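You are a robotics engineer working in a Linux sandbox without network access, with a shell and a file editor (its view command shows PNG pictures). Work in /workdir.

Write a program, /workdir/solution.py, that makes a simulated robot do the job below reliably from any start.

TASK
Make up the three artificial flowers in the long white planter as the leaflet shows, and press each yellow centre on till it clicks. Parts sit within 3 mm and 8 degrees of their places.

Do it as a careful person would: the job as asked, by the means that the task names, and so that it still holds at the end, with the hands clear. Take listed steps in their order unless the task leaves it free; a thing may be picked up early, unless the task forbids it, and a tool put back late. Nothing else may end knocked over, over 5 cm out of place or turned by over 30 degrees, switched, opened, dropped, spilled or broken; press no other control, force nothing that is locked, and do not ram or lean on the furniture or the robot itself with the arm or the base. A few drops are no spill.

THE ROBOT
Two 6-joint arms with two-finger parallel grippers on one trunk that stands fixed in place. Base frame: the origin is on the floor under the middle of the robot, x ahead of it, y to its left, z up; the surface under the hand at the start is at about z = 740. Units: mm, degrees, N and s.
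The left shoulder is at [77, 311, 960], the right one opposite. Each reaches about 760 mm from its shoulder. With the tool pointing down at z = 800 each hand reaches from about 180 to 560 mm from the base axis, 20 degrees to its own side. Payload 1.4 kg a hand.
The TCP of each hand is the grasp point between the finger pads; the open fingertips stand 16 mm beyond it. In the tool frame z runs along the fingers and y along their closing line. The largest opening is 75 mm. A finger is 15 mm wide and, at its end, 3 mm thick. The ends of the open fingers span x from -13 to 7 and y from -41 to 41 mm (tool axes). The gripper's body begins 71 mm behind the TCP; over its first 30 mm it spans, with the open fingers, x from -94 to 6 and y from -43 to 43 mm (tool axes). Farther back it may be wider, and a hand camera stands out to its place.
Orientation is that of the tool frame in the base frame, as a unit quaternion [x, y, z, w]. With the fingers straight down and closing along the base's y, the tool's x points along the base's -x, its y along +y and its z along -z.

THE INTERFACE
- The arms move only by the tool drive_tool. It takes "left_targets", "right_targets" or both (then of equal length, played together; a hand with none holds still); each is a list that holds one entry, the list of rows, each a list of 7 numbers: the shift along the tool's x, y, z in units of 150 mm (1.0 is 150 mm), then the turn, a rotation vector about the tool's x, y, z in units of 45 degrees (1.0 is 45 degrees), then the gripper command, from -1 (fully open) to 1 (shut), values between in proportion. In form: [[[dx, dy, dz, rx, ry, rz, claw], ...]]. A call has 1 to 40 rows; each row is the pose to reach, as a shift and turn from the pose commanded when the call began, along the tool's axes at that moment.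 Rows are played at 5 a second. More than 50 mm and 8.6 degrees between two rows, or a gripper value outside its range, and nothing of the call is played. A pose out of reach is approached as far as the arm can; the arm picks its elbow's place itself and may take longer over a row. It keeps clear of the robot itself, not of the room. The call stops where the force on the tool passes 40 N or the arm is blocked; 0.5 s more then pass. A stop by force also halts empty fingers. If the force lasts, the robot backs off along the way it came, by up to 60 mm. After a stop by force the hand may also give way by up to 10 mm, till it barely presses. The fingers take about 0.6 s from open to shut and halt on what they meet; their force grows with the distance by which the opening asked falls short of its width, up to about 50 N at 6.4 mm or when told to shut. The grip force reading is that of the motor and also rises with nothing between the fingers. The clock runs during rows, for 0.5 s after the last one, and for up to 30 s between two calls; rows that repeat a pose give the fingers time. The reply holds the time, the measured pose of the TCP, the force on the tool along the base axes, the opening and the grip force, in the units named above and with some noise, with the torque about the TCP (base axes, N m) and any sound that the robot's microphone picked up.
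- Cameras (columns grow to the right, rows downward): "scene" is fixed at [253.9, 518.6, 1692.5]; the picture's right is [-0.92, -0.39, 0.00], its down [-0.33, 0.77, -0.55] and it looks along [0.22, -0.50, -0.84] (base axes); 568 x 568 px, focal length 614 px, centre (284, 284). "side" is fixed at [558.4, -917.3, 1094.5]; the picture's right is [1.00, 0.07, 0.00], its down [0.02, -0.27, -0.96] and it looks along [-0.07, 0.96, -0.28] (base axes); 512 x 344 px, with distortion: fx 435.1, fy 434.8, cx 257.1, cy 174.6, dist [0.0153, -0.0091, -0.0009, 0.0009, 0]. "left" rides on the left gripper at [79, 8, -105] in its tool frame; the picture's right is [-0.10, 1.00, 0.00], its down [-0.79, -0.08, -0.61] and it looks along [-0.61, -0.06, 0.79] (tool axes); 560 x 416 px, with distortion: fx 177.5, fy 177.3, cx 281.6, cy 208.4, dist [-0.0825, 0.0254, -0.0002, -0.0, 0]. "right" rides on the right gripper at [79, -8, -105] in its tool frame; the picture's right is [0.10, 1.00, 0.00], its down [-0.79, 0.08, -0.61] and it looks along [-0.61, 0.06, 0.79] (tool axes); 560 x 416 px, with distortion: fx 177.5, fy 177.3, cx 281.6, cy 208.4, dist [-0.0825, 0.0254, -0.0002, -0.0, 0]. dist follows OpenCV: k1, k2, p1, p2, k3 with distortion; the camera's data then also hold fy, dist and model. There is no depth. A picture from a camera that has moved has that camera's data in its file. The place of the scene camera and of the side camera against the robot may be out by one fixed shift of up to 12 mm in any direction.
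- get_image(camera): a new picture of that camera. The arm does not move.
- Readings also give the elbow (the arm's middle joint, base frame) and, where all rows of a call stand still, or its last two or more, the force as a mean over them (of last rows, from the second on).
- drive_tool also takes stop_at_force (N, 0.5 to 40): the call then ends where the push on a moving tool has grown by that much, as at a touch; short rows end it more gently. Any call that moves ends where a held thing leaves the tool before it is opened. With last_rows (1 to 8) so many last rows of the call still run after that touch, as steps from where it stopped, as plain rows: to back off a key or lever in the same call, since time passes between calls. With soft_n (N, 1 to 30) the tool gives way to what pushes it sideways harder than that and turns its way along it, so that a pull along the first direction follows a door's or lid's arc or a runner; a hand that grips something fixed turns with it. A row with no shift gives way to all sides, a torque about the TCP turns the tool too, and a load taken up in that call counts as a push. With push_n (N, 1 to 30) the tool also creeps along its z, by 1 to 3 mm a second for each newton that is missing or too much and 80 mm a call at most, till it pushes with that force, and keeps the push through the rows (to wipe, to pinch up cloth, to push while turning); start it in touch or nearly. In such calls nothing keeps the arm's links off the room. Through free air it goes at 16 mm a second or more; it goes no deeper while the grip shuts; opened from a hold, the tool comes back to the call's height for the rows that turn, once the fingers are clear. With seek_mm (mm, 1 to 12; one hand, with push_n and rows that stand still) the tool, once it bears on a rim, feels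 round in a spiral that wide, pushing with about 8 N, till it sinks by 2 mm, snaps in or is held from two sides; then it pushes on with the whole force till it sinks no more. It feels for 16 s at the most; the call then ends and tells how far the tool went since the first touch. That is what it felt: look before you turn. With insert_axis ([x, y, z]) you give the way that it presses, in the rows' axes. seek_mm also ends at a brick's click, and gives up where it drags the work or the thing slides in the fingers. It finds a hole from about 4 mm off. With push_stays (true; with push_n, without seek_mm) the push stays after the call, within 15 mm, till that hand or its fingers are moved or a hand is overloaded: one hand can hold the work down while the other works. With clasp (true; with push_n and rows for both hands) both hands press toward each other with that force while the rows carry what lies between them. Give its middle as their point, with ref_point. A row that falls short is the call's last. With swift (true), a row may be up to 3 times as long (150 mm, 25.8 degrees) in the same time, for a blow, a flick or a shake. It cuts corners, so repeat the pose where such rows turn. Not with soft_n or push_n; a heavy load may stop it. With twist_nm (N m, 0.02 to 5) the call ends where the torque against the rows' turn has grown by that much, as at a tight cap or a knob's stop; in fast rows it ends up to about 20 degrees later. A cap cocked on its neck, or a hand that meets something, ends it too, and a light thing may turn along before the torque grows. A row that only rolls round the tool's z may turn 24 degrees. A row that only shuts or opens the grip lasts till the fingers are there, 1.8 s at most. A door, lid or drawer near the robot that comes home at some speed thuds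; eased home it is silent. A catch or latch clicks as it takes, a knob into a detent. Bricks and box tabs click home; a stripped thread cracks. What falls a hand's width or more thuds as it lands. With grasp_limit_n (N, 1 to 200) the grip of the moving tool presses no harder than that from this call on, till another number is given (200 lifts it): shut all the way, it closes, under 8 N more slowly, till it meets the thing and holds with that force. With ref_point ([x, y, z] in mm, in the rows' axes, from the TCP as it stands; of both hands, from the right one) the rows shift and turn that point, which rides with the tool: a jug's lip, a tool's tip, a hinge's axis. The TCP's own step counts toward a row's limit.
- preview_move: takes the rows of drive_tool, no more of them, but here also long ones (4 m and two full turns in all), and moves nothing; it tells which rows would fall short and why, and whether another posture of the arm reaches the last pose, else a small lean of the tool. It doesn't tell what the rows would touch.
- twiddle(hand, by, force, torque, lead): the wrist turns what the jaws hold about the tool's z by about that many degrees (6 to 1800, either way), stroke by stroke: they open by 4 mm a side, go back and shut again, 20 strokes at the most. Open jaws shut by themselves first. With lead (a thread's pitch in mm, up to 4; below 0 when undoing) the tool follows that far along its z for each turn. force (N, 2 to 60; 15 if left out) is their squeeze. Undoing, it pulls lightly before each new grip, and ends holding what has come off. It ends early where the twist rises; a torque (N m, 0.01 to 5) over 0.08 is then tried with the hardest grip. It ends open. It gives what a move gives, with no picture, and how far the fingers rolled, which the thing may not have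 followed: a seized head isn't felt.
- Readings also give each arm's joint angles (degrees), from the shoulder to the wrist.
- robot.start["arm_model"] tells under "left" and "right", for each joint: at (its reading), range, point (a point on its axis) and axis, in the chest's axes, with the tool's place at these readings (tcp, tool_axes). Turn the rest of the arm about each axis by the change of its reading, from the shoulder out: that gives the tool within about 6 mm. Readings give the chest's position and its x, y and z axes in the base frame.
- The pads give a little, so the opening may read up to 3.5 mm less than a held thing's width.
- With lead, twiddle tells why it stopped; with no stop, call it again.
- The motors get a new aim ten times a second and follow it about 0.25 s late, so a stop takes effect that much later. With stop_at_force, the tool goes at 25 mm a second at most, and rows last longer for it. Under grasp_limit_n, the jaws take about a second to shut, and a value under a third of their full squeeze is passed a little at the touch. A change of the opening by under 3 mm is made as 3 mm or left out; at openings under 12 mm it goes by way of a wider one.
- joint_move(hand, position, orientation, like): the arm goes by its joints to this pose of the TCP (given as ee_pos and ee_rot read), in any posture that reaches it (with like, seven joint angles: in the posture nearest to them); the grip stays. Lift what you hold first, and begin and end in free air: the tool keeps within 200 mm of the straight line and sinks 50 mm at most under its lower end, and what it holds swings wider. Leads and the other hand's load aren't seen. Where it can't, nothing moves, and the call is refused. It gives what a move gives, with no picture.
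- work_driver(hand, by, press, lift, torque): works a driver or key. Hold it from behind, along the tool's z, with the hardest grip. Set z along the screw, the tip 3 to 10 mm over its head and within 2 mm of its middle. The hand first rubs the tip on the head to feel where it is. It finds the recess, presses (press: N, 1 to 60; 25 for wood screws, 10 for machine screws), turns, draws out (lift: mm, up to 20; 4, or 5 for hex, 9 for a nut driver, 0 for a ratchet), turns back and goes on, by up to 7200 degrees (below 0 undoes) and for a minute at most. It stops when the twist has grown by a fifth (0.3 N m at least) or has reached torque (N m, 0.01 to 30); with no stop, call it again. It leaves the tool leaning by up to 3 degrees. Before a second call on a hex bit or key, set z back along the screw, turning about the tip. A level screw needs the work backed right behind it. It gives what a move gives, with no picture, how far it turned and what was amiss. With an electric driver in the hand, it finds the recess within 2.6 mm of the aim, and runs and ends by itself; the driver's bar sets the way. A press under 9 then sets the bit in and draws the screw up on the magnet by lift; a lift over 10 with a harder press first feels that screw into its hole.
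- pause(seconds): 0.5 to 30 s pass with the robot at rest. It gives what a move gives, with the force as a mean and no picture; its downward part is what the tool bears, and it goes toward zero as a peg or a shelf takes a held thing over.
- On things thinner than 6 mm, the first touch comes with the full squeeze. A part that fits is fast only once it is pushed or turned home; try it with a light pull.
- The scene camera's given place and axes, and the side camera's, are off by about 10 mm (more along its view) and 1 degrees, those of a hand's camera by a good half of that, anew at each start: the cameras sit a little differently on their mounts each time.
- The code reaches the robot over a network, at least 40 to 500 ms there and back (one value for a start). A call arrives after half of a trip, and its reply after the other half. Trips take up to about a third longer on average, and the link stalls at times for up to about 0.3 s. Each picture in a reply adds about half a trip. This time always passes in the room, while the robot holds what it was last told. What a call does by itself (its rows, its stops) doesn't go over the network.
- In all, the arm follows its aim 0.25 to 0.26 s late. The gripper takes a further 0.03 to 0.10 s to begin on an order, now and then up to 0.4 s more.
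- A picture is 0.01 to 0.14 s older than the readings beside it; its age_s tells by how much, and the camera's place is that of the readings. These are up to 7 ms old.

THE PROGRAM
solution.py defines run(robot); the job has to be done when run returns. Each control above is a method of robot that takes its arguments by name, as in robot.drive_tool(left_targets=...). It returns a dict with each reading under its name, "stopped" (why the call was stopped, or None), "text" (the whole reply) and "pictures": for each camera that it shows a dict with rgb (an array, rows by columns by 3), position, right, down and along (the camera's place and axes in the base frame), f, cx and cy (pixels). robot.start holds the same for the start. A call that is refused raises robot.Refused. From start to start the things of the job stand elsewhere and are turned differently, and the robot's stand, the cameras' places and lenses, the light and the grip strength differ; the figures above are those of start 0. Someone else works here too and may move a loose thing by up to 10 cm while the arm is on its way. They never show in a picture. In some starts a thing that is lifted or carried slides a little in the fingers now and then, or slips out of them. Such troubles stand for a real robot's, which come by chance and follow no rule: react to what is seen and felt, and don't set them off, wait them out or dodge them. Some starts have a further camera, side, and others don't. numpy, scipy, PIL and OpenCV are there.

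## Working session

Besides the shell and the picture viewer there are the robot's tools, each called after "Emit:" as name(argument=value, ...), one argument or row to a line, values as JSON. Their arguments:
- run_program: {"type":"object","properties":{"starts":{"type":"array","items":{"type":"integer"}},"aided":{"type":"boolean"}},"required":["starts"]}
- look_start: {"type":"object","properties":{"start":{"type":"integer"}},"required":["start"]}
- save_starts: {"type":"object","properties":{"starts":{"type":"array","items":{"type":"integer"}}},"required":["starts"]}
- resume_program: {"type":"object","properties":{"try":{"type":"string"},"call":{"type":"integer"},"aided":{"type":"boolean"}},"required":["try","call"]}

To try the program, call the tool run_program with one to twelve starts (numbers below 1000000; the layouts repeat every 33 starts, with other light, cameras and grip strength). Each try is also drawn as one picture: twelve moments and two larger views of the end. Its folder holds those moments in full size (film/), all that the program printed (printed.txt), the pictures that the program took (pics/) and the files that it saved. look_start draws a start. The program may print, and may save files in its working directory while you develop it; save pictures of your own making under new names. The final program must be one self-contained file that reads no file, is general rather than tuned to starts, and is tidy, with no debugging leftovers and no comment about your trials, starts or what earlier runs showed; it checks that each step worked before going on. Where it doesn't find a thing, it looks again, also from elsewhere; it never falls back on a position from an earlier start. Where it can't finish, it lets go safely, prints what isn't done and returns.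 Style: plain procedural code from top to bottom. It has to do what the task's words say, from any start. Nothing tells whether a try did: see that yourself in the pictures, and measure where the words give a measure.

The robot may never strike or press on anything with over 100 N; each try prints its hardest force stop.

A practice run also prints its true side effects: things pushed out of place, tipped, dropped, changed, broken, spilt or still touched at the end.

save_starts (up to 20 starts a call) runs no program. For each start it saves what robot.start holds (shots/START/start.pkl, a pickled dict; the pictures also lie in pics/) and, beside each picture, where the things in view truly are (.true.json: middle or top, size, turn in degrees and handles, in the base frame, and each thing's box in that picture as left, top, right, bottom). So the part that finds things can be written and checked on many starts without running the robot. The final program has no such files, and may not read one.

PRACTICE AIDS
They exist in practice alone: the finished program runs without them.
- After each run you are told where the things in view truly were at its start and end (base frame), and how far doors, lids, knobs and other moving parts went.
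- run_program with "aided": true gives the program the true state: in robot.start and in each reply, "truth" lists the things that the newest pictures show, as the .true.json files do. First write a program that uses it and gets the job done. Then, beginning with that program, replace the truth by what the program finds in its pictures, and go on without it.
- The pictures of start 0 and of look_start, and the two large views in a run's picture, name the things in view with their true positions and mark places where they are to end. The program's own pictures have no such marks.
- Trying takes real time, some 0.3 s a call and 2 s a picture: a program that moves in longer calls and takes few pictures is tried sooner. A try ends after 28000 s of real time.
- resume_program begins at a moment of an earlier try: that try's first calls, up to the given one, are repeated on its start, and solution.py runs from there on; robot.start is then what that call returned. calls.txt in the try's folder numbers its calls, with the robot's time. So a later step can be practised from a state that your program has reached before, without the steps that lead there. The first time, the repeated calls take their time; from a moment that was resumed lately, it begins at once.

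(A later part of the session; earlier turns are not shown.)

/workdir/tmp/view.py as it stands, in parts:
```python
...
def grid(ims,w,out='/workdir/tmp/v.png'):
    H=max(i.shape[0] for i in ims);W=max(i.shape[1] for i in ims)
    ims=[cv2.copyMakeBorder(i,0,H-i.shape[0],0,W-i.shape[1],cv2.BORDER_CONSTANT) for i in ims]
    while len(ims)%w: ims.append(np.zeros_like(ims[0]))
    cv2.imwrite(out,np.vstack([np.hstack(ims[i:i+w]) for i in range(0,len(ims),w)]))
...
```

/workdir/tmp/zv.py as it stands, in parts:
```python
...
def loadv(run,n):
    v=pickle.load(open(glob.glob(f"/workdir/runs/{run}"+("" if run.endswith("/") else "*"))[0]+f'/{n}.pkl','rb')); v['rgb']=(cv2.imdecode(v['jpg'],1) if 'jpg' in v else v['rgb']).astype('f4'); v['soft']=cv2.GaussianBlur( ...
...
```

```bash
cd /workdir; cat src/g_parts.py
```

```text
# ---------------------------------------------------------------- seeing the parts

def sideways(view, point, axis=UP):
    """The direction square to an axis and to the line of sight; it points to the viewer's right."""
    return unit(np.cross(point - view["at"], axis))


def strip(view, foot, top, across, pitch=1.0):
    """The picture along a line from foot to top at these offsets across it, and where it is inside."""
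    line = foot + np.arange(0, np.linalg.norm(top - foot) + 0.01, pitch)[:, None] * unit(top - foot)
    pixels = project(view, line[:, None] + across[:, None] * sideways(view, foot, top - foot))
    return sample(view["soft"], pixels), in_picture(view, pixels)


def leafy(colour):
    """How much a colour is like the dark green of stems and collars."""
    r, g, b = np.moveaxis(colour, -1, 0)
    return np.maximum(ramp((g - b) / (g + 8), 0.08, 0.25) * ramp(g - r, 0, 5), ramp(g, 45, 25))


def find_stem(view, foot, up, spans, reach):
    """Foot and top of the stem near a line, told from these spans of its length, and how much shows."""
    step, top = 0.25, foot + STEM * up
    across = np.arange(-reach - 7, reach + 7.01, step)
    colour, seen = strip(view, foot, top, across)
    rows = np.concatenate([np.arange(*span) for span in spans])
    colour, seen, half = colour[rows], seen[rows], np.where(rows > NECK, PIN, BAR)[:, None] / 2
    edge = np.linalg.norm(np.gradient(np.sqrt(colour + 4), step, axis=1), axis=2) * seen
    index, spread = np.arange(len(rows))[:, None], np.maximum(half, 1.7)

    def at(values, offsets):
        return map_coordinates(values, np.broadcast_arrays(index, (offsets - across[0]) / step), order=1)

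    bar = np.sqrt(at(edge, across - spread) * at(edge, across + spread))
    bar = np.tanh(bar / 0.8) * leafy(colour) * np.exp(-edge / (bar + 0.1))
    terms = np.c_[(rows - rows.mean()) / 60, np.ones(len(rows))]
    slopes, middles = np.arange(-9, 9.1, 0.3), across[np.abs(across) <= reach]
    sums = np.array([at(bar, middles + terms[:, :1] * slope).sum(0) for slope in slopes]) / max(seen.mean(1).sum(), 30)
    i, j = np.unravel_index(sums.argmax(), sums.shape)
    fit = np.array([slopes[i], middles[j]])
    for window in (1.5, 1.0):
        sides, heights = [], []
        for sign in (-1, 1):
            near = np.abs(across - (terms @ fit)[:, None] - sign * spread) < window
            summit, height = peak(edge, near)
            sides.append(across[0] + summit * step)
            heights.append(height)
        middle = np.mean(sides, 0)
        weight = np.tanh(np.min(heights, 0)) * ramp(np.abs(sides[1] - sides[0] - 2 * spread[:, 0]), 1.6, 0.8)
        for scale in (0.6, 0.3, 0.3):
            miss = middle - terms @ fit
            trust = weight / (1 + (miss / scale) ** 2)
            fit = fit + np.linalg.solve(terms.T @ (terms * trust[:, None]) + 0.02 * np.eye(2), terms.T @ (trust * miss))
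    ends = np.polyval(fit, (np.array([0, STEM]) - rows.mean()) / 60)
    return np.array([foot, top]) + ends[:, None] * sideways(view, foot, up), sums.max()


def find_neck(view, stem, covered):
    """By how much the thick part of a stem ends higher than expected, and how clearly it shows."""
    up, step = unit(stem[1] - stem[0]), 0.25
    colour = strip(view, stem[0] + (NECK - 22) * up, stem[0] + (NECK + 12) * up, np.arange(-2.5, 2.6), step)[0]
    level = np.sqrt(colour + 4)
    unlike = np.linalg.norm(level - np.median(level[:48], 0), axis=2).mean(1)
    least = np.minimum.accumulate(gaussian_filter1d(unlike, 1 / step)[::-1])[::-1]
    if covered:
        return np.argmax(least > 2) * step - 22, least[-1] - 2
    rise = gaussian_filter1d(unlike, 0.8 / step, order=1) / step
    index, strength = peak((rise * np.exp(-np.roll(least, 12) / 2))[None], np.arange(len(rise)) > 48)
    return index[0] * step - 22, strength[0]


def find_stub(view, point, slack, width, tall, hue):
    """Middle of an upright cylinder's lower end, at most slack beside point, and how well it matches."""
    step, reach = 0.25, 18
    across = np.arange(-reach, reach + 0.01, step)
    colour = strip(view, point - reach * UP, point + reach * UP, across, step)[0]
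    level = np.sqrt(colour + 4)
    slope = abs(point[2] - view["at"][2]) / np.linalg.norm((point - view["at"])[:2])
    x, z = np.meshgrid(*[np.arange(-36, 37) * step] * 2)
    end = z + slope * np.sqrt(np.maximum(width ** 2 / 4 - x * x, 0))
    inside = (np.abs(x) < width / 2 - 1) & (end > 1) & (z < tall)

    def mean(values, mask):
        return cv2.filter2D(values.astype(np.float32), -1, (mask / mask.sum()).astype(np.float32))

    rise, slant = np.gradient(level, step, axis=(0, 1))
    walls = [np.linalg.norm(mean(slant, (np.abs(x - sign * width / 2) < 0.3) & (z > 0.9) & (z < tall)), axis=2)
             for sign in (-1, 1)]
    floor = np.linalg.norm(mean(rise, (np.abs(end) < 0.3) & (np.abs(x) > 2.4) & (np.abs(x) < width / 2 - 1)), axis=2)
    score = np.cbrt(walls[0] * walls[1] * floor) * mean((leafy if hue == "leafy" else golden)(colour), inside) ** 2
    score[:24], score[-24:], score[:, np.abs(across) > slack] = 0, 0, 0
    i, j = np.unravel_index(score.argmax(), score.shape)
    near = np.abs(np.arange(len(across)) - j) < 5
    column = np.mean([peak(wall[i][None], near)[0][0] for wall in walls])
    return point + (column * step - reach) * sideways(view, point) + (i * step - reach) * UP, score[i, j]


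def underside(slope, step):
    """Radius, bearing and height of the points of a ring that show round its bore from below."""
    x, z, y = np.meshgrid(*[np.arange(-14, 14.01, step)] * 2, np.arange(-20, 20, 0.2))
    radius = np.hypot(x, y)
    solid = z + slope * y > (radius > HUB) * (LIP + 1.1 * (radius - HUB))
    first = solid.argmax(2)[..., None]
    radius, y, z = (np.take_along_axis(values, first, 2)[..., 0] for values in (radius, y, z))
    return np.where(solid.any(2), radius, 99), np.degrees(np.arctan2(y, x[..., 0])), z + slope * y


def find_bore(view, point, petals):
    """Middle of a ring's bore seen from below near point, and how well it matches."""
    def blurred(image, width, height=None):
        return cv2.GaussianBlur(image.astype(np.float32), (0, 0), sigmaX=width / step, sigmaY=(height or width) / step)

    def dark_marks(image):
        marks = cv2.morphologyEx(image, cv2.MORPH_BLACKHAT, cv2.getStructuringElement(cv2.MORPH_ELLIPSE, (13, 13)))
        return marks - blurred(marks, 1.1)

    step, reach, period = 0.4, 30.0, 360 / petals
    span = np.arange(-reach, reach + 0.01, step)
    colour = strip(view, point - reach * UP, point + reach * UP, span, step)[0].astype(np.float32)
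    marks = dark_marks(np.sqrt(colour.mean(2)))
    radius, angle, height = underside((point[2] - view["at"][2]) / np.linalg.norm((point - view["at"])[:2]), step)
    scores = []
    for petal in np.arange(6) * period / 6:
        cleft = period / 2 - np.abs(wrap(angle - petal, period)) < 0.18 * period * ramp(radius, 10, HUB)
        shade = np.where(radius > 16, 0.35, np.where(height < 0.15, radius < 2.4, 0.3 + 0.7 * (cleft | (height < LIP))))
        scores.append(cv2.matchTemplate(marks, dark_marks(blurred(1 - shade, 0.9)), cv2.TM_CCOEFF_NORMED,
                                        mask=(radius < 12).astype(np.float32)))
    scores = np.nan_to_num(scores, posinf=0.0).max(0)
    i, j = np.add(np.unravel_index(scores.argmax(), scores.shape), len(radius) // 2)
    dark, index = -blurred(np.sqrt(colour[..., 1]), 0.8, 0.3), np.arange(len(span))
    row = peak(dark[None, :, j], np.abs(index - i) < 3)[0][0]
    column = peak(dark[None, round(row)], np.abs(index - j) < 4)[0][0]
    return point + (column * step - reach) * sideways(view, point) + (row * step - reach) * UP, scores.max()


def find_hole(view, hole):
    """Middle of the dark hole near a point on the foam, or None."""
    span = np.arange(-9, 9.1, 0.4)
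    grid = hole + np.stack([*np.meshgrid(span, span), np.zeros((len(span),) * 2)], -1)
    pixels = project(view, grid)
    green = sample(view["soft"][..., 1], pixels)
    foam, darkest = np.median(green), green.min()
    if darkest > 0.6 * foam or not in_picture(view, pixels[8:-8, 8:-8]).all():
        return None
    weight = ramp(green, darkest + 0.35 * (foam - darkest), darkest + 0.1 * (foam - darkest))
    return (grid * weight[..., None]).sum((0, 1)) / weight.sum()


def cross(views, points):
    """Where on the plan two views' lines of sight through these points cross."""
    ways = np.array([sideways(view, point) for view, point in zip(views, points)])
    return np.linalg.solve(ways[:, :2], (ways * points).sum(1))


def height_at(view, point, place):
    """Height at which the line of sight through point passes a place on the plan."""
    way = point - view["at"]
    return view["at"][2] + way[2] * np.linalg.norm(place - view["at"][:2]) / np.linalg.norm(way[:2])


def on_line(line, z):
    return line[0] + (line[1] - line[0]) * (z - line[0][2]) / (line[1][2] - line[0][2])


def carried(view, pose, into):
    """A view from a frame in which the planter stands at pose, in the frame where it stands at into."""
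    spin = turn([0, 0, into[2] - pose[2]])
    return dict(view, at=spin @ (view["at"] - [*pose[:2], 0]) + [*into[:2], 0], axes=spin @ view["axes"])


def plumb(views, bars, z):
    """Where, at height z, the line runs that two views see as these bars."""
    normals = np.array([unit(np.cross(bar[0] - view["at"], bar[1] - view["at"])) for view, bar in zip(views, bars)])
    offsets = np.array([normal @ view["at"] for normal, view in zip(normals, views)])
    return np.r_[np.linalg.solve(normals[:, :2], offsets - normals[:, 2] * z), z]


def find_bead(view, foot, top):
    """Height of the bead on the stem that runs from foot to top."""
    across = np.array([-8.0, -4.7, 4.7, 8.0])
    colour, seen = strip(view, foot, top, across)
    level = np.sqrt(colour + 4)
    step = np.minimum(*(np.linalg.norm(level[:, k] - level[:, k + 1], axis=1) for k in (0, 2))) * seen.all(1)
    dark = -level[:, 1:3, 1].mean(1)
    bump = gaussian_filter1d(dark, 1.5) - gaussian_filter1d(dark, 6.0)
    return foot[2] + unit(top - foot)[2] * peak((bump * np.tanh(step / 2))[None])[0][0]
```

```bash
cd /workdir; cat src/h_steps.py
```

```text
# ---------------------------------------------------------------- looking and aligning

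def spot(arm, kind, point):
    return placed(arm["state"][POSE[kind]], point)


def yaw_of(arm, kind):
    return arm["state"][POSE[kind]][2]


def on_stem(arm, k, height):
    """The point at that height on the stem in hole k, if it stands upright."""
    return spot(arm, "planter", [SPACING * (1 - k), 0, FOAM_Z - SUNK[k] + height])


def prepare(arm):
    """Finds the colour cast of a hand's camera and its true place on the hand."""
    side, found = arm["side"], []
    anchor(arm, solve(arm, [340, side * 300, 990], attitude(0, 10), arm["q"])[0])
    for x, y, heading in ((310, 140, -35), (290, 120, -60), (270, 200, -45), (300, 100, -20), (320, 170, -50)):
        glide(arm, (np.array([x, side * y, 900.0]), attitude(side * heading, 0)))
        view = photo(arm)
        if "white" not in arm:
            arm["white"] = np.median(view["rgb"][100:180, 240:320].reshape(-1, 3), 0)
            balance(view, arm["white"])
        found.append(find_fingertips(view))
        print("  tips", np.round(found[-1], 2).ravel().tolist() if found[-1] is not None else None); keep(f"tips_{arm['hand']}{len(found)}", arm, view)  # DEV
    found = [tips for tips in found if tips is not None]
    if not found or not fit_mount(arm, view, np.median(found, 0)):
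        raise Unfinished(f"the {arm['hand']} camera doesn't see its fingertips")


def survey(arm, *kinds):
    """Finds things from high above, from one place after another."""
    for x, y, heading in ((400, 280, -10), (370, 220, -25), (360, 340, 10), (400, 180, 0)):
        travel(arm, (np.array([x, arm["side"] * y, 990.0]), attitude(arm["side"] * heading, 20)))
        view = photo(arm)
        kinds = [kind for kind in kinds if not locate(arm, view, kind)]
        if not kinds:
            return
    raise Unfinished(f"the {kinds[0]} isn't to be seen")


def shift_of(arm, kind):
    """Looks at a thing again; tells how far it is from where it was expected, or None if it isn't seen."""
    before = arm["state"][POSE[kind]].copy()
    if not locate(arm, photo(arm), kind):
        return None
    return np.linalg.norm((arm["state"][POSE[kind]] - before) * [1, 1, 2])


def study(arm, kind, pose_for):
    """Finds a thing from the pose that pose_for tells, and does so again if it wasn't where expected."""
    for _ in range(5):
        travel(arm, pose_for())
        shift = shift_of(arm, kind)
        if shift is None:
            survey(arm, kind)
        elif shift < 20:
            return
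    raise Unfinished(f"the {kind} isn't to be seen from close by")


def stand_back(arm):
    """Takes a hand away from the planter, to above its own board."""
    travel(arm, (np.array([430, arm["side"] * 290, CRUISE_Z]), attitude(0, 45)))


def watch_hole(helper, k, way):
    """Puts the right hand's camera where it looks at hole k along the bearing way."""
    helper["claw"] = 0.9
    study(helper, "planter",
          lambda: eye_at(helper, on_stem(helper, k, SUNK[k]) - 240 * along(way) + 170 * UP, way - 40, 45))


def watch_from_above(helper, k, aside):
    """Puts the right hand's camera where it sees the whole of stem k from a little above."""
    def pose(distance=225, z=990, heading=122, pitch=42):
        yaw = yaw_of(helper, "planter") + aside
        return eye_at(helper, np.r_[(on_stem(helper, k, 0) - distance * along(yaw + 148))[:2], z], yaw + heading, pitch)

    study(helper, "planter", pose)
    glide(helper, pose(190, 960, 109, 58))


def watch_from_below(helper, k, aside):
    """Puts the left hand's camera where it looks up at the tip of stem k, past the leaves."""
    def pose(distance=190, drop=-60, turned=10, pitch=45):
        tip, way = on_stem(helper, k, STEM), yaw_of(helper, "planter") + 60
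        way = max(way, radial(helper, tip - 170 * along(way) + [0, 65, 0]) - 48) + aside
        return eye_at(helper, tip - distance * along(way) - drop * UP, way - turned, pitch)

    study(helper, "planter", pose)
    glide(helper, pose(170, 0, 30, 80), pose(170, 65, 30, 90))


def watch(arm, helper, part, k, aside=0):
    """Takes the working hand away and the helper's camera to where it will see a part go on stem k."""
    stand_back(arm)
    helper["claw"] = 0.9
    (watch_from_below if "petals" in part else watch_from_above)(helper, k, aside)


def both_views(arm, helper):
    """Pictures of both hands' cameras, in the working arm's frame."""
    planter = POSE["planter"]
    return [photo(arm), carried(photo(helper), helper["state"][planter], arm["state"][planter])]


def sight_stem(arm, helper, held):
    """The held stem's foot, the turn that sets it upright and its hole; None if they aren't seen."""
    views, hole = both_views(arm, helper), on_stem(arm, held["k"], SUNK[held["k"]])
    tcp, axes = views[0]["tcp"], views[0]["tool"]
    foot, up = tcp + axes @ held["point"], axes @ held["up"]
    stems, scores = zip(*[find_stem(view, foot, up, [(6, 69)], 14) for view in views])
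    holes = [find_hole(view, hole) for view in views]
    if min(scores) < 0.35 or any(seen is None for seen in holes):
        return None
    bead = find_bead(views[1], plumb(views, stems, foot[2] + 55), plumb(views, stems, foot[2] + 92))
    low, high = plumb(views, stems, bead - 9), plumb(views, stems, bead + 9)
    up = unit(high - low)
    foot = on_line((low, high), find_bead(views[0], low, high)) - BEAD * up
    held["point"], held["up"] = (foot - tcp) @ axes, up @ axes
    aim = np.r_[cross(views, holes), hole[2]] - 0.3 * along(radial(arm, hole))
    return foot, np.degrees(np.cross(up, UP)), aim


def sight_part(arm, helper, held):
    """The held part's lower end, the turn that it needs and its mark on the stem; None if they aren't seen."""
    part, k, views = held["part"], held["k"], both_views(arm, helper)
    tcp, axes = views[0]["tcp"], views[0]["tool"]
    point, spans = tcp + axes @ held["point"], [(int(SUNK[k]) + 6, 70), (85 if part is COLLAR else 102, 121)]
    bare = [part is not CENTRE and held["mark"] > NECK, (part is COLLAR or part is LARGE) and held["mark"] > NECK]
    stems, scores = zip(*[find_stem(view, on_stem(arm, k, rise), UP, spans + [(131, 148)] * pin, 14)
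                          for view, pin, rise in zip(views, bare, (3, held["rise"]))])
    if "petals" in part:
        bore, matches = find_bore(views[1], point + (held["rise"] - 5) * UP, part["petals"])
        points, seen = [point, bore], matches > 0.5
    else:
        points, matches = zip(*[find_stub(view, point, slack, *part["shape"]) for view, slack in zip(views, (1.6, 10))])
        seen = min(matches) > 0.4
    neck, clear = (0, 1) if "neck" in held else find_neck(views[1], stems[1], part is SMALL)
    held["log"] = dict(views=views, stems=stems, points=points, scores=scores, neck=neck + held["rise"], clear=clear, match=matches)  # DEV
    if not seen or min(scores) < 0.3 or clear < 0.2:
        return None
    held["rise"], held["neck"] = held["rise"] + neck, True
    place, neck = cross(views, points), on_line(stems[1], stems[1][0][2] + NECK + neck)
    top = plumb(views, stems, neck[2])[:2]
    if part is CENTRE:
        neck[2] += max(0.5, 27 * (views[1]["at"][2] - neck[2]) / np.linalg.norm(top - views[1]["at"][:2]) - 6.5)
    gap = height_at(views[1], points[1], place) - height_at(views[1], neck, top) - (held["mark"] - NECK)
    marks = [on_line(stem, end[2] - gap) for stem, end in zip(stems, points)]
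    point = np.r_[place, points[0][2]]
    held["point"] = (point - tcp) @ axes * [1, 0, 1]
    return point, turn_of(held["axes"] @ axes.T), np.r_[cross(views, marks), point[2] - gap]


def check_load(arm):
    """Makes sure that the fingers still hold their part."""
    part = arm["load"]["part"]
    if arm["width"] < part["width"] - min(6, part["width"] / 2):
        del arm["load"]
        raise Unfinished(f"a {part['name']} has slipped out of the fingers")


def align(arm, sight, gap, tolerance, aside):
    """Brings a held part to where a dip of the shoulder sets it on its target; returns the gap left, or None."""
    asked, lost = np.zeros(6), 0
    for count in range(20):
        check_load(arm)
        seen = sight()
        if seen is None:
            lost, asked = lost + 1, np.zeros(6)
            if lost == 4:
                return None
            dip(arm, -6)
            continue
        point, twist, target = seen
        lever = levers(arm, point)
        fall, nod = lever[:, 1] / -lever[2, 1], forward(arm, arm["q"])[3][:, 1] / -lever[2, 1]
        height = point[2] - target[2]
        miss = (target + aside - point - fall * height)[:2]
        step = np.r_[0, 0, 0, np.linalg.solve((lever[:2] + np.outer(fall[:2], lever[2]))[:, 3:5], miss), 0]
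        askew = np.linalg.norm(twist - nod * height)
        for side, sign in enumerate((1, -1)):
            arm["kick"][side] += (asked * sign > 0) * np.clip(0.7 * sign * (step - 0.15 * asked), -0.12, 0.11)
        arm["kick"], asked = np.clip(arm["kick"], -0.5, 0.5), np.zeros(6)
        if np.linalg.norm(miss) < tolerance * (1 + 0.1 * max(count - 4, 0)) and askew < 5 and height > 1.5:
            return height
        if np.linalg.norm(miss) > 6 or askew > 4.5 or abs(height - gap) > 16:
            tcp, axes = tool_of(arm)
            spin = turn(twist - nod * gap)
            goal = target + aside - fall * gap + spin @ (tcp - point)
            glide(arm, (goal + 8 * UP, spin @ axes), (goal, spin @ axes), speed=40, free=False)
            continue
        excess = height + lever[2] @ step - gap
        if not -4.5 < excess < 7:
            dip(arm, excess)
        asked = step * (np.abs(step) * np.linalg.norm(lever[:2], axis=0) > 0.5 * tolerance)
        nudge(arm, asked)
    return None


def thread(arm, sight, gap, tolerance, depth, enough):
    """Sets a held part on its target and dips it by depth; returns how far it is in, or None."""
    ahead = along(radial(arm, corner(arm)))
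    for forth, left in ((0, 0), (0, 0), (0, 1), (0, -1), (-1, 0), (1, 0), (0, 2), (0, -2)):
        aside = 1.3 * tolerance * (forth * ahead + left * np.cross(UP, ahead))
        height = align(arm, sight, gap, tolerance, aside)
        if height is None:
            return None
        before = corner(arm)[2]
        dip(arm, height + depth)
        sunk = before - corner(arm)[2] - height
        if sunk > enough:
            return sunk
        dip(arm, -gap - max(sunk, 0))
    return None


# ---------------------------------------------------------------- taking, setting on and letting go

def grasp(arm, part):
    """Shuts the fingers on a part and lifts it; tells whether they have it."""
    pose = tool_of(arm)
    set_claw(arm, 0, grasp_limit_n=part["squeeze"])
    play(arm, [arm["command"]] * 3)
    if abs(arm["width"] - part["width"]) > 2.6:
        set_claw(arm, part["opening"])
        lift(arm, 30)
        return False
    arm["load"] = {"part": part, "from": pose}
    lift(arm, 25)
    check_load(arm)
    return True


def behind(arm, point, back, up):
    """The pose for holding a stem at point, drawn back and raised."""
    heading = radial(arm, point)
    return point - back * along(heading) + up * UP, attitude(heading, STALK["pitch"])


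def take_stem(arm, k):
    """Draws a stem out of the board."""
    def pose(back, up):
        return behind(arm, spot(arm, "stem board", [STALK["x"], SPACING * (k - 1), STALK["grip"]]), back, up)

    for _ in range(3):
        arm["claw"] = claw_for(STALK["opening"])
        study(arm, "stem board", lambda: pose(150, 30))
        glide(arm, pose(50, 0), pose(0, 0), speed=90)
        if grasp(arm, STALK):
            return
    raise Unfinished("a stem can't be taken from the board")


def level_with(arm, part):
    """Sets the open fingertips at the right height beside a part on its peg."""
    excess = corner(arm)[2] - part["grip"]
    if "shape" in part:
        view = photo(arm)  # DEV
        base, match = find_stub(view, corner(arm) - part["stub"] * UP, 6, *part["shape"])
        print("  LEVEL %.1f %.1f match %.2f side %.1f" % (excess, corner(arm)[2] - part["stub"] - base[2], match, (base - corner(arm)) @ sideways(view, base))); keep(DEV["tag"] + "_v", arm, view)  # DEV
        if match > 0.4:
            excess = corner(arm)[2] - part["stub"] - base[2]
    if abs(excess) > 1:
        creep(arm, np.clip(excess, -5, 5))


def fetch(arm, part, peg, turned):
    """Takes a part from its peg, the hand's heading being the board's plus turned."""
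    def pose(back, up):
        heading = yaw_of(arm, part["board"]) + turned
        point = spot(arm, part["board"], [part["x"], SPACING * peg, part["grip"]])
        return tips_at(point + (1 - back) * along(heading) + up * UP, heading, part["pitch"])

    anchor(arm, led(arm, arm["q"], 0))
    for _ in range(4):
        arm["claw"] = claw_for(part["opening"])
        study(arm, part["board"], lambda: pose(70, 70))
        glide(arm, pose(0, 95), pose(0, 72), speed=90)
        shift = shift_of(arm, part["board"])
        if shift is None or shift > 20:
            continue
        glide(arm, pose(0, 45), pose(0, 22), speed=60)
        glide(arm, pose(0, 0), speed=40)
        level_with(arm, part)
        if grasp(arm, part):
            return
    raise Unfinished(f"a {part['name']} can't be taken from its peg")


def bring(arm, part, k, heading):
    """Carries the held part to above the tip of stem k; returns what is known of the two."""
    def pose(back, up, raised=2.5):
        way = yaw_of(arm, "planter") + heading
        point = on_stem(arm, k, STEM + part["stub"] + up) - back * along(way)
        return tips_at(point, way, part["pitch"] + raised)

    study(arm, "planter", lambda: pose(60, 55))
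    glide(arm, pose(0, 30), pose(0, 16), speed=70)
    axes = pose(0, 0, 0)[1]
    return {"part": part, "k": k, "axes": axes, "point": CORNER - part["stub"] * UP @ axes,
            "rise": 9.0 if "petals" in part else 4.0}


def set_on(arm, helper, part, k, heading):
    """Threads the held part on stem k, if need be watched from another side; returns how that stands."""
    for aside in ASIDE:
        if aside:
            lift(arm, 35)
            watch(arm, helper, part, k, aside)
        bare = photo(helper)
        held = bring(arm, part, k, heading)
        for mark, *stage in part["stages"]:
            held["mark"] = mark
            sunk = thread(arm, lambda: sight_part(arm, helper, held), *stage)
            if sunk is None:
                break
        else:
            return dict(held, sunk=sunk, bare=bare)
    raise Unfinished(f"a {part['name']} doesn't go on its stem")


def let_go(arm):
    """Opens the fingers a little and takes them straight up off the stem, then away."""
    set_claw(arm, arm.pop("load")["part"]["width"] + 9)
    lift(arm, 25)
    tcp, axes = tool_of(arm)
    back = along(bearing(axes[:, 2]))
    glide(arm, (tcp - 25 * back + 25 * UP, axes), (np.r_[(tcp - 80 * back)[:2], CRUISE_Z], axes))
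    stand_back(arm)


def put_back(arm):
    """Returns what a hand still holds to where it came from, and lets go of it there."""
    if "load" in arm:
        tcp, axes = arm["load"]["from"]
        lift(arm, 35)
        travel(arm, (tcp + 35 * UP, axes))
        glide(arm, (tcp, axes), speed=25, free=False)
        let_go(arm)


def confirm(helper, held):
    """Makes sure that the helper's camera now sees a part at its seat, where it saw none before."""
    (low, high, half, least), k = held["part"]["seat"], held["k"]
    ends = [on_stem(helper, k, height + held["rise"]) for height in (low, high)]
    for _ in range(2):
        old, new = (np.sqrt(strip(view, *ends, np.arange(-half, half + 1.0))[0] + 4) for view in (held["bare"], photo(helper)))
        print("  CONFIRM", (np.linalg.norm(new - old, axis=2) > 1).sum(), least); keep(DEV["tag"] + "_b", helper, held["bare"]); DEV["rise"] = held["rise"]  # DEV
        if (np.linalg.norm(new - old, axis=2) > 1).sum() > least:
            return
    raise Unfinished(f"a {held['part']['name']} isn't in its place after it was let go")


def press_home(arm):
    """Presses straight down in short pushes of growing force; tells whether the click was heard."""
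    for force in (15, 18, 21, 24, 26):
        play(arm, [push(arm, 4)] + [push(arm, 8)] * 3)
        reply = play(arm, [push(arm, force)] * 2 + [push(arm, 5)] * 2, swift=True)
        if "heard" in reply:
            break
    play(arm, [push(arm, 2), push(arm, 0)])
    play(arm, [push(arm, 0)])
    return any(sound in reply.get("heard", "") for sound in ("snap", "click"))


# ---------------------------------------------------------------- the leaflet's steps

def plant_stem(arm, helper, k):
    def pose(back, up):
        return behind(arm, on_stem(arm, k, SUNK[k]), back, up)

    take_stem(arm, k)
    tcp, axes = arm["load"]["from"]
    held = {"part": STALK, "k": k, "point": (FOOT_Z - tcp[2]) * UP @ axes, "up": UP @ axes, "rise": 0}
    for aside in ASIDE:
        study(arm, "planter", lambda: pose(50, 135))
        watch_hole(helper, k, radial(arm, on_stem(arm, k, 0)) + 80 + aside)
        held["bare"] = photo(helper)
        glide(arm, pose(0, 130), pose(0, 119), speed=70)
        sunk = thread(arm, lambda: sight_stem(arm, helper, held), 9, 0.35, 12, 4)
        if sunk is not None:
            break
    else:
        raise Unfinished("a stem doesn't go into its hole")
    lift(arm, sunk + 3 - SUNK[k], 30)
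    set_claw(arm, 25)
    del arm["load"]
    tcp, axes = tool_of(arm)
    back = along(radial(arm, tcp))
    glide(arm, (tcp - 50 * back + 10 * UP, axes), (tcp - 90 * back + 80 * UP, axes), speed=120, free=False)
    confirm(helper, held)


def fit_collar(arm, helper, k):
    turned = (-22, 0, -18)[k]
    watch(arm, helper, COLLAR, k)
    fetch(arm, COLLAR, k - 1, turned)
    held = set_on(arm, helper, COLLAR, k, LEAVES[k] + turned)
    lift(arm, held["sunk"] - 50, 30)
    let_go(arm)
    confirm(helper, held)


def fit_ring(arm, helper, ring, k):
    watch(arm, helper, ring, k)
    peg, period = ring["pink"] * (-1, 1, 0)[k], 360 / ring["petals"]
    best = radial(arm, spot(arm, "ring board", [ring["x"], SPACING * peg, 0])) - yaw_of(arm, "ring board")
    fetch(arm, ring, peg, best + wrap(90 + ring["heading"] - best, period))
    rolled = 3.0 * max(WIDEST - arm["width"], 0) if ring is LARGE else 0
    held = set_on(arm, helper, ring, k, ring["heading"] - rolled)
    if ring["onto"] - held["sunk"] > 3:
        dip(arm, ring["onto"] - held["sunk"])
    let_go(arm)
    confirm(helper, held)


def fit_centre(arm, helper, k):
    watch(arm, helper, CENTRE, k)
    fetch(arm, CENTRE, k - 1, 0)
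    held = set_on(arm, helper, CENTRE, k, radial(arm, on_stem(arm, k, 0)) - yaw_of(arm, "planter"))
    clicked = press_home(arm)
    let_go(arm)
    if not clicked:
        raise Unfinished("a centre doesn't click")
    confirm(helper, held)
```

```bash
cd /workdir; cat src/x_dev.py; cat tmp/t61.py; cat tmp/t58.py; cat tmp/zv.py; cat tmp/kv.py; cat tmp/ed.py; cat tmp/lay.py; cat tmp/sum.py; cat tmp/blk.sh; cat ck.sh
```

```text
import pickle, sys, traceback
np.set_printoptions(linewidth=200, suppress=True, precision=1)
DEV = {"tag": "", "n": 0, "rb": None, "T": {}}
def truth(name, near=None):
    T = [t for t in DEV["rb"].last.get("truth", []) if name in t["name"]]
    if near is not None and T:
        T = [min(T, key=lambda t: np.linalg.norm(np.array(t["centre"])[:len(near)] - near))]
    return " ".join("(%d %d %d y%d t%d)" % (*t["centre"], t["yaw"], t["tilt"]) for t in T)
def keep(name, arm, view=None):
    view = photo(arm) if view is None else view
    slim = {k: view[k] for k in ("f", "c", "dist", "at", "axes", "q", "tcp", "tool")}
    slim["jpg"] = cv2.imencode(".png", np.clip(view["rgb"], 0, 255).astype("u1"))[1]
    slim["state"] = arm["state"].copy(); slim["cov"] = arm["cov"].copy(); slim["width"] = arm["width"]; slim["hand"] = arm["hand"]
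    slim["truth"] = DEV["rb"].last.get("truth", [])
    pickle.dump(slim, open(name + ".pkl", "wb"))
    return view
class Counted:
    def __init__(s, robot, n=0): s.r = robot; s.n = n; s.start = robot.start; s.last = robot.start; s.Refused = robot.Refused; DEV["rb"] = s
    def __getattr__(s, name):
        def call(**kw):
            s.n += 1; s.last = getattr(s.r, name)(**kw)
            if s.last.get("stopped") or s.last.get("heard"): print("  !!", s.n, name, s.last.get("stopped"), s.last.get("heard"))
            DEV["t"] = s.last.get("t") or DEV.get("t")
            return s.last
        return call
def checkpoint(name, *arms):
    rb = DEV["rb"]
    pickle.dump((rb.n, [{k: v for k, v in a.items() if k not in ("robot", "log")} for a in arms]), open(f"ck_{name}.pkl", "wb"))
    print("CHECKPOINT", name, "call", rb.n, "t", DEV.get("t"))
def restore(robot):
    n, arms = pickle.loads(CK)
    rb = Counted(robot, n)
    for a in arms: a["robot"] = rb
    return arms
def wrapf(name, post=None, pre=None):
    f = globals()[name]
    def g(*a, **k):
        c = pre(*a, **k) if pre else None
        r = f(*a, **k)
        if post: post(r, c, *a, **k)
        return r
    globals()[name] = g
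NAME = {"s": "stem", "C": "collar", "L": "large", "S": "small", "Y": "centre"}
def tt(arm):
    c = corner(arm); n = NAME.get(DEV["tag"][:1], "stem")
    return truth(n, c) + (" stem" + truth("stem", np.r_[c[:2], 840]).replace("stem board", "") if n != "stem" else "")
def _locate(r, c, arm, view, kind):
    print("  locate", arm["hand"], kind, r, "%.2f" % arm.get("share", 0), arm["state"][POSE[kind]], arm["state"][DRIFT])
    DEV["n"] += 1
    if not r or arm["share"] < 1.15 * THINGS[kind]["shows"]: keep(f"{DEV['tag']}_loc{DEV['n']}", arm, view)
wrapf("locate", _locate)
def _views(r, c, arm, helper): DEV["views"] = r
wrapf("both_views", _views)
def _sight(r, c, arm, helper, held):
    DEV["i"] = DEV.get("i", 0) + 1; g = held.get("log"); v = DEV["views"]
    txt = "" if g is None else "stems %.2f %.2f match %s neck %.1f %.2f" % (*g["scores"], np.array2string(np.array(g["match"]), precision=2), g["neck"], g["clear"])
    if g and DEV["i"] == 1: txt += " side %.1f %.1f" % tuple((st[1] - on_stem(arm, held["k"], STEM)) @ sideways(w, st[1]) for w, st in zip(v, g["stems"]))
    if r is None or DEV["i"] in (1, 9): keep(f"{DEV['tag']}_a{DEV['i']}", arm, v[0]); keep(f"{DEV['tag']}_w{DEV['i']}", arm, v[1])
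    DEV["last"] = (arm, v)
    if r is None: print("   ", DEV["i"], "NOT SEEN", txt, tt(arm)); return
    lever = levers(arm, r[0]); h = r[0][2] - r[2][2]; miss = (r[2] - r[0] - lever[:, 1] / -lever[2, 1] * h)[:2]
    print("   ", DEV["i"], "miss", miss, "h %.1f" % h, "twist", r[1], txt, tt(arm).split(" stem")[0])
wrapf("sight_stem", _sight); wrapf("sight_part", _sight)
def _align(r, c, arm, *a):
    keep(f"{DEV['tag']}_a{DEV['i']}", arm, DEV["last"][1][0]); keep(f"{DEV['tag']}_w{DEV['i']}", arm, DEV["last"][1][1]); print("  aligned", r)
wrapf("align", _align)
wrapf("dip", lambda r, c, arm, d, **k: print("  dip %.1f" % d, corner(arm) - c, tt(arm)), lambda arm, *a, **k: corner(arm))
wrapf("creep", lambda r, c, arm, d: print("  creep %.1f" % d, corner(arm) - c[0], "calls", DEV["rb"].n - c[1]), lambda arm, *a, **k: (corner(arm), DEV["rb"].n))
wrapf("lift", lambda r, c, arm, d, *a: print("  lift %.1f" % d, corner(arm) - c, "w", arm["width"], tt(arm)), lambda arm, *a, **k: corner(arm))
wrapf("set_claw", lambda r, c, arm, d, **k: print("  claw", d, arm["width"], c, "->", tt(arm)), lambda arm, *a, **k: tt(arm))
wrapf("thread", lambda r, c, *a: print("  THREAD", DEV["tag"], r, "sights", DEV["i"]))
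wrapf("watch", lambda r, c, arm, helper, part, k, aside=0: aside and print("  NOTE watch again", DEV["tag"], aside))
wrapf("grasp", lambda r, c, arm, part: r or print("  NOTE grasp failed", DEV["tag"]))
wrapf("shift_of", lambda r, c, arm, kind: (r is None or r > 20) and print("  NOTE shift", DEV["tag"], arm["hand"], kind, r))
def _let(r, c, arm): DEV["let"] = DEV["rb"].n
wrapf("fetch", lambda r, c, arm, *a: keep(DEV["tag"] + "_p", arm))
wrapf("press_home", lambda r, c, arm: print("  PRESS", r, tt(arm), truth("planter")))
def _solve(r, c, arm, tcp, *a):
    if r[1] > 1 and DEV.get("lastmiss") != DEV["rb"].n: print("  MISS %.1f" % r[1], np.array(tcp)); DEV["lastmiss"] = DEV["rb"].n
wrapf("solve", _solve)
def score(k):
    T = DEV["rb"].last.get("truth", []); P = [t for t in T if "planter" in t["name"]]
    if not P: return "?"
    y = P[0]["yaw"]; c = placed([*P[0]["centre"][:2], y], [70 * (1 - k), 0, 20 * (k == 1)]); out = []
    for n, z, yaw, per in (("stem", 829, 0, 0), ("collar", 839, LEAVES[k], 180), ("large", 887, 0, 360 / 7), ("small", 897, 0, 60), ("centre", 906, 0, 0)):
        for t in T:
            d = np.array(t["centre"]) - c - [0, 0, z]
            if n in t["name"] and np.hypot(*d[:2]) < 30: out.append("%s(%.0f %.0f %.0f%s t%d)" % (n[:2], *(d + 1e-3), " y%.0f" % wrap(t["yaw"] - y - yaw, per) if per else "", t["tilt"]))
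    return " ".join(out).replace("-0 ", "0 ").replace("-0)", "0)") + " P(%d %d y%d)" % (*P[0]["centre"][:2], y)
def step(tag, f, arm, helper, *a):
    DEV["tag"], DEV["i"] = tag, 0; print("=====", tag, "call", DEV["rb"].n, "t", DEV.get("t"))
    checkpoint(tag, *sorted((arm, helper), key=lambda a: a["hand"]))
    try: f(arm, helper, *a)
    except Unfinished as e:
        print("UNFINISHED", tag, e); keep(tag + "_fa", arm); keep(tag + "_fw", helper); raise
    keep(tag + "_x", arm); keep(tag + "_y", helper); p = on_stem(arm, a[-1], 110)
    print("END", tag, "t", DEV.get("t"), score(a[-1]))
def whole(robot, first=None, last=None):
    sys.stdout = open("out.txt", "w", buffering=1)
    if first: L, R = restore(robot)
    else:
        rb = Counted(robot); L, R = make_arm(rb, "left"), make_arm(rb, "right")
        for arm, board in ((L, "stem board"), (R, "ring board")):
            prepare(arm); print("mount", arm["state"][12:18]); survey(arm, "planter", board)
    plan = [(f"s{k}", plant_stem, L, R, k) for k in range(3)] + [(f"C{k}", fit_collar, L, R, k) for k in range(3)]
    plan += [(f"{t}{k}", fit_ring, R, L, ring, k) for t, ring in (("L", LARGE), ("S", SMALL)) for k in (0, 2, 1)]
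    plan += [(f"Y{k}", fit_centre, L, R, k) for k in (0, 2, 1)]
    tags = [p[0] for p in plan]
    try:
        for p in plan[tags.index(first) if first else 0:tags.index(last) + 1 if last else 99]:
            step(*p)
    except Unfinished:
        put_back(L); put_back(R)
    stand_back(L); stand_back(R)
    checkpoint("end", L, R)
from zv import *
D=pickle.load(open('/tmp/bores.pkl','rb'))
for d in D: d[2]['soft']=d[2]['soft'].astype('f4'); d[2]['g']=d[2]['soft'].mean(2); d[2]['g0']=d[2]['rgb'].mean(2)
def est(w,b,p,r0,r1,slope,nper,key,lip=LIP):
    per=360/p; face=bearing(w['at']-b)
    t=np.linspace(-per*nper/2,per*nper/2,61)
    r,a=np.meshgrid(np.arange(r0,r1,.3),np.radians(face+t),indexing='ij')
    P=b+np.stack([r*np.cos(a),r*np.sin(a),lip+(r-HUB)*slope],-1)
    g=np.log(sample(w[key],project(w,P))+4); c=(g*np.hanning(61)*np.exp(1j*p*a)).mean()
    return np.degrees(np.angle(c))/p,abs(c)
for p in (7,6):
  for r0,r1,slope,nper,key in [(6.3,9,.5,2,'g'),(6.3,9,.5,2,'g0'),(6.3,9,.5,3,'g'),(6.3,8,.33,2,'g0'),(6.3,8,.33,3,'g0'),(7,10,.5,2,'g0'),(7,10,.8,2,'g0'),(6.3,10,.8,3,'g0'),(6.3,9,1.1,2,'g0')]:
    R=np.array([(wrap((x:=est(w,b,p,r0,r1,slope,nper,key))[0]-yaw,360/p),x[1]) for n,i,w,b,yaw,q,e in D if q==p])
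    print(p,r0,r1,slope,nper,key,len(R),'%.2f %.2f'%(R[:,0].mean(),R[:,0].std()),np.percentile(R[:,0],[0,2,98,100]).round(1),np.percentile(R[:,1],[0,50]).round(3))
from zv import *
import re
def bore_scores(view, point, petals, N=6):
    def blurred(image, width, height=None):
        return cv2.GaussianBlur(image.astype(np.float32), (0, 0), sigmaX=width / step, sigmaY=(height or width) / step)
    def dark_marks(image):
        marks = cv2.morphologyEx(image, cv2.MORPH_BLACKHAT, cv2.getStructuringElement(cv2.MORPH_ELLIPSE, (13, 13)))
        return marks - blurred(marks, 1.1)
    step, reach, period = 0.4, 30.0, 360 / petals
    span = np.arange(-reach, reach + 0.01, step)
    colour = strip(view, point - reach * UP, point + reach * UP, span, step)[0].astype(np.float32)
    marks = dark_marks(np.sqrt(colour.mean(2)))
    radius, angle, height = underside((point[2] - view["at"][2]) / np.linalg.norm((point - view["at"])[:2]), step)
    scores = []
    for petal in np.arange(N) * period / N:
        cleft = period / 2 - np.abs(wrap(angle - petal, period)) < 0.18 * period * ramp(radius, 10, HUB)
        shade = np.where(radius > 16, 0.35, np.where(height < 0.15, radius < 2.4, 0.3 + 0.7 * (cleft | (height < LIP))))
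        scores.append(cv2.matchTemplate(marks, dark_marks(blurred(1 - shade, 0.9)), cv2.TM_CCOEFF_NORMED, mask=(radius < 12).astype(np.float32)))
    return np.nan_to_num(scores, posinf=0.0)
def data(runs):
  for run in runs:
   for d in sorted(glob.glob(f'/workdir/runs/{run}_start*')):
    r=d[14:]+'/'
    for tag in ('L0','L2','L1','S0','S2','S1'):
        for i in sorted(int(x.split('_a')[-1][:-4]) for x in glob.glob(d+f'/{tag}_a*.pkl'))[:3]:
            a,w=[loadv(r,f'{tag}_{c}{i}') for c in 'aw']; c=a['tcp']+a['tool']@CORNER
            T=[t for t in w['truth'] if ('large' if tag[0]=='L' else 'small') in t['name']]; P=[t for t in w['truth'] if 'planter' in t['name']]
            if not P or not T: continue
            t=min(T,key=lambda t:np.linalg.norm(np.array(t['centre'])-c))
            yield r[4:]+tag,i,a,w,c,t['yaw']-P[0]['yaw'],7 if tag[0]=='L' else 6
if __name__=='__main__':
  E={6:[],7:[]}
  for n,i,a,w,c,e,p in data(sys.argv[1:]):
    S=bore_scores(w,c-2*UP,p); m=S.max(0); I,J=np.unravel_index(m.argmax(),m.shape)
    s=S[:,I,J]; per=360/p
    ph=np.degrees(np.angle((s*np.exp(2j*np.pi*np.arange(6)/6)).sum()))/p
    est=wrap(bearing(sideways(w,c))+ph-a['state'][20],per); e=wrap(e,per)
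    E[p].append((e,wrap(est-e,per),m.max()))
    if abs(e)>4 or abs(wrap(est-e,per))>4: print(n,i,'true %.1f est %.1f m %.2f'%(e,est,m.max()))
  for p in E: x=np.array(E[p]); print(p,len(x),x[:,1].mean(),x[:,1].std(),np.percentile(x[:,1],[0,2,50,98,100]))
from lib import *
import glob
def loadv(run,n):
    v=pickle.load(open(glob.glob(f"/workdir/runs/{run}"+("" if run.endswith("/") else "*"))[0]+f'/{n}.pkl','rb')); v['rgb']=(cv2.imdecode(v['jpg'],1) if 'jpg' in v else v['rgb']).astype('f4'); v['soft']=cv2.GaussianBlur(v['rgb'],(0,0),.8); balance(v,np.ones(3)); return v
def front(v,c,half=(20,20),res=.125,gain=1.0,img=None):
    d=c-v['at']; e=unit(np.cross(d,UP)); u=unit(np.cross(e,d))
    x,y=np.meshgrid(np.arange(-half[0],half[0],res),np.arange(half[1],-half[1],-res)); px=project(v,c+x[...,None]*e+y[...,None]*u).astype('f4')
    return np.clip(cv2.remap(v['rgb'] if img is None else img,px[...,0],px[...,1],cv2.INTER_CUBIC)[...,::-1]*gain,0,255).astype('u1').copy()
from zv import *
ims=[]
for n in sys.argv[2:]:
    if ':' in n: run,n=n.split(':')
    im=(255*(loadv(run,n)['rgb']/255.)**.75).astype('u1')[::-1,::-1,::-1].copy(); cv2.putText(im,run[3:]+' '+n,(5,15),0,.5,(0,255,255),1); ims.append(im)
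grid(ims,int(sys.argv[1]))
def sub(f,a,b):
    s=open('/workdir/src/'+f).read(); assert s.count(a)==1,(f,a,s.count(a)); open('/workdir/src/'+f,'w').write(s.replace(a,b))
def cut(f,a,b,new):
    s=open('/workdir/src/'+f).read(); i=s.index(a); j=s.index(b,i+1) if b else len(s); open('/workdir/src/'+f,'w').write(s[:i]+new+s[j:])
from zv import *
import json
def layout(s):
    T={}
    for f in glob.glob(f'/workdir/shots/{s}/pics/*.true.json'):
        for t in json.load(open(f))['things']: T[(t['name'],tuple(t['centre']))]=t
    T=list(T.values()); g=lambda n:[t for t in T if n in t['name']]
    p=g('planter')[0]; c=g('collar'); r=g('large petal')
    cy=c[0]['yaw']; cm=np.mean([t['centre'] for t in c],0)+10*along(cy)
    ry=r[0]['yaw']-90; rm=np.mean([t['centre'] for t in r],0)-42.5*along(ry)
    return {'planter':np.r_[p['centre'][:2],p['yaw']],'stem board':np.r_[cm[:2],cy],'ring board':np.r_[rm[:2],ry]}
LAY=[layout(s) for s in range(33)]
ST=[pickle.load(open(f'/workdir/shots/{s}/start.pkl','rb')) for s in range(33)]
ARMS=[{h:make_arm(Fake({k:v for k,v in st.items()}),h) for h in('left','right')} for st in ST]
del ST
CORNER=np.array([6.,0,16])
def feas(arm,point,h,pitch):
    A=attitude(h,pitch); q,m=inverse(arm,point-A@CORNER,A,[radial(arm,point),40,90,10,90,0.]); return q,m
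import sys,re,glob
for d in sorted(glob.glob(f'/workdir/runs/{sys.argv[1]}_start*')):
    print('##',d[14:]); th=''; row=''
    for l in open(d+'/out.txt'):
        l=l.rstrip(); m=re.match(r'\s+THREAD \S+ (\S+) sights (\d+)',l)
        if m: th+='[%s/%s]'%(m[1][:4],m[2])
        elif l.startswith('END'):
            t=l.split(); p=[x for x in re.findall(r'\w+\(.*?\)',l) if x[0]!='P']
            if t[1][0]=='Y': print(t[1],t[3],*p,th)
            else:
                row+=' '.join([t[1]]+p[-1:])+th+'  '
                if t[1] in ('s2','C2','L1','S1'): print(row,'t',t[3]); row=''
            th=''
        elif re.search('UNFIN|PRESS|MISS|!!|Trace|Error|NOTE',l):
            if row: print(row); row=''
            print('   ',l[:170].strip(),th if 'UNFIN' in l else '')
awk "/^===== $3/,/^END $3|UNFINISHED/" /workdir/runs/$1_start$2/out.txt | grep -vE "CHECK|locate|=====" | sed 's/ stem(.*//; s/  */ /g; s/\[ /[/g; s/ \]/]/g' | cut -c1-${4:-130}
#!/bin/bash
# appends a checkpoint of an earlier try to solution.py
python - "$1" "$2" >> /workdir/solution.py <<'P'
import sys,glob
print("CK =",repr(open(glob.glob(f'/workdir/runs/{sys.argv[1]}*')[0]+f'/ck_{sys.argv[2]}.pkl','rb').read()))
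P
```

```bash
cd /workdir; ls runs/035_*/tips* | wc -l; ls -d runs/035*; grep -h "tips\|mount" runs/035_*/out.txt | head -60; cat tmp/lib.py | head -40
```

```text
40
runs/035_start132
runs/035_start136
runs/035_start141
runs/035_start142
  tips [227.03, 189.58, 331.29, 180.44]
  tips [227.07, 189.58, 331.26, 180.47]
  tips [227.1, 189.61, 331.33, 180.45]
  tips [227.0, 189.56, 331.48, 180.43]
  tips [227.02, 189.6, 331.35, 180.41]
mount [-7.8  1.7  6.3 -0.1 -0.1  0.1]
  tips [223.09, 187.27, 321.5, 193.83]
  tips [222.66, 187.14, 321.64, 193.81]
  tips [222.74, 187.2, 321.58, 193.78]
  tips [222.67, 187.18, 321.55, 193.81]
  tips [223.31, 187.47, 321.58, 193.77]
mount [ 0.3  7.4  1.8 -0.4  0.   0.3]
  tips [230.87, 191.44, 332.83, 183.04]
  tips [230.95, 191.38, 332.7, 183.11]
  tips [230.92, 191.38, 332.7, 183.08]
  tips [230.97, 191.45, 332.81, 183.01]
  tips [230.9, 191.39, 332.8, 183.01]
mount [-4.8 -0.1  4.3  0.  -0.  -0.1]
  tips [226.83, 183.78, 326.26, 191.73]
  tips [172.39, 175.23, 326.29, 191.72]
  tips [226.76, 183.76, 326.28, 191.74]
  tips [226.83, 183.77, 326.32, 191.75]
  tips [226.4, 183.72, 326.3, 191.72]
mount [-2.6  3.7  1.3 -0.1 -0.   0. ]
  tips [234.34, 196.61, 332.94, 188.77]
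  tips [234.34, 196.54, 332.9, 188.76]
  tips [234.3, 196.57, 332.92, 188.75]
  tips [234.34, 196.59, 332.91, 188.73]
  tips [234.31, 196.55, 332.94, 188.75]
mount [ 1.6 -0.9  3.2  0.1  0.  -0.1]
  tips [235.91, 196.79, 331.64, 203.63]
  tips [171.02, 163.3, 372.38, 152.0]
  tips [239.34, 194.84, 331.6, 203.63]
  tips [240.0, 195.28, 331.64, 203.62]
  tips [233.76, 198.1, 331.52, 203.67]
mount [ 7.8 -2.1  2.9  0.2  0.1 -0.2]
  tips [233.73, 190.49, 333.72, 183.75]
  tips [233.74, 190.45, 333.77, 183.78]
  tips [233.73, 190.48, 333.78, 183.72]
  tips [233.73, 190.48, 333.73, 183.74]
  tips [233.71, 190.49, 333.81, 183.74]
mount [-3.4 -1.9  1.5  0.3 -0.  -0.4]
  tips [234.89, 181.18, 330.39, 190.27]
  tips [175.3, 166.5, 330.49, 190.28]
  tips [234.78, 181.11, 330.4, 190.29]
  tips [234.69, 181.12, 330.43, 190.26]
  tips [234.89, 181.15, 330.45, 190.28]
mount [-1.8 -1.6 -3.9  0.2 -0.  -0.3]
import sys,pickle,time
for f in('a_geom','c0_const','b_see','d_move','e_look','f_glide','g_parts','h_steps'): exec(open(f'/workdir/src/{f}.py').read())
from view import grid
np.set_printoptions(linewidth=200,suppress=True,precision=2)
class Fake:
    def __init__(s,start): s.start=start
    def get_image(s,camera): return {'pictures':{camera:s.pic}}
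```

```bash
cd /workdir/tmp; cat > t70.py <<'E'
from zv import *
ims=[]
for s in (141,136):
  for i in (1,2,3,4,5):
    v=loadv(f'035_start{s}/',f'tips_right{i}')
    im=(255*(v['rgb']/255.)**.6).astype('u1')[120:280,170:390,::-1].copy()
    ims.append(cv2.resize(im,None,fx=1.5,fy=1.5,interpolation=cv2.INTER_CUBIC))
grid(ims,5)
E
python t70.py
```

```text
(no output)
```

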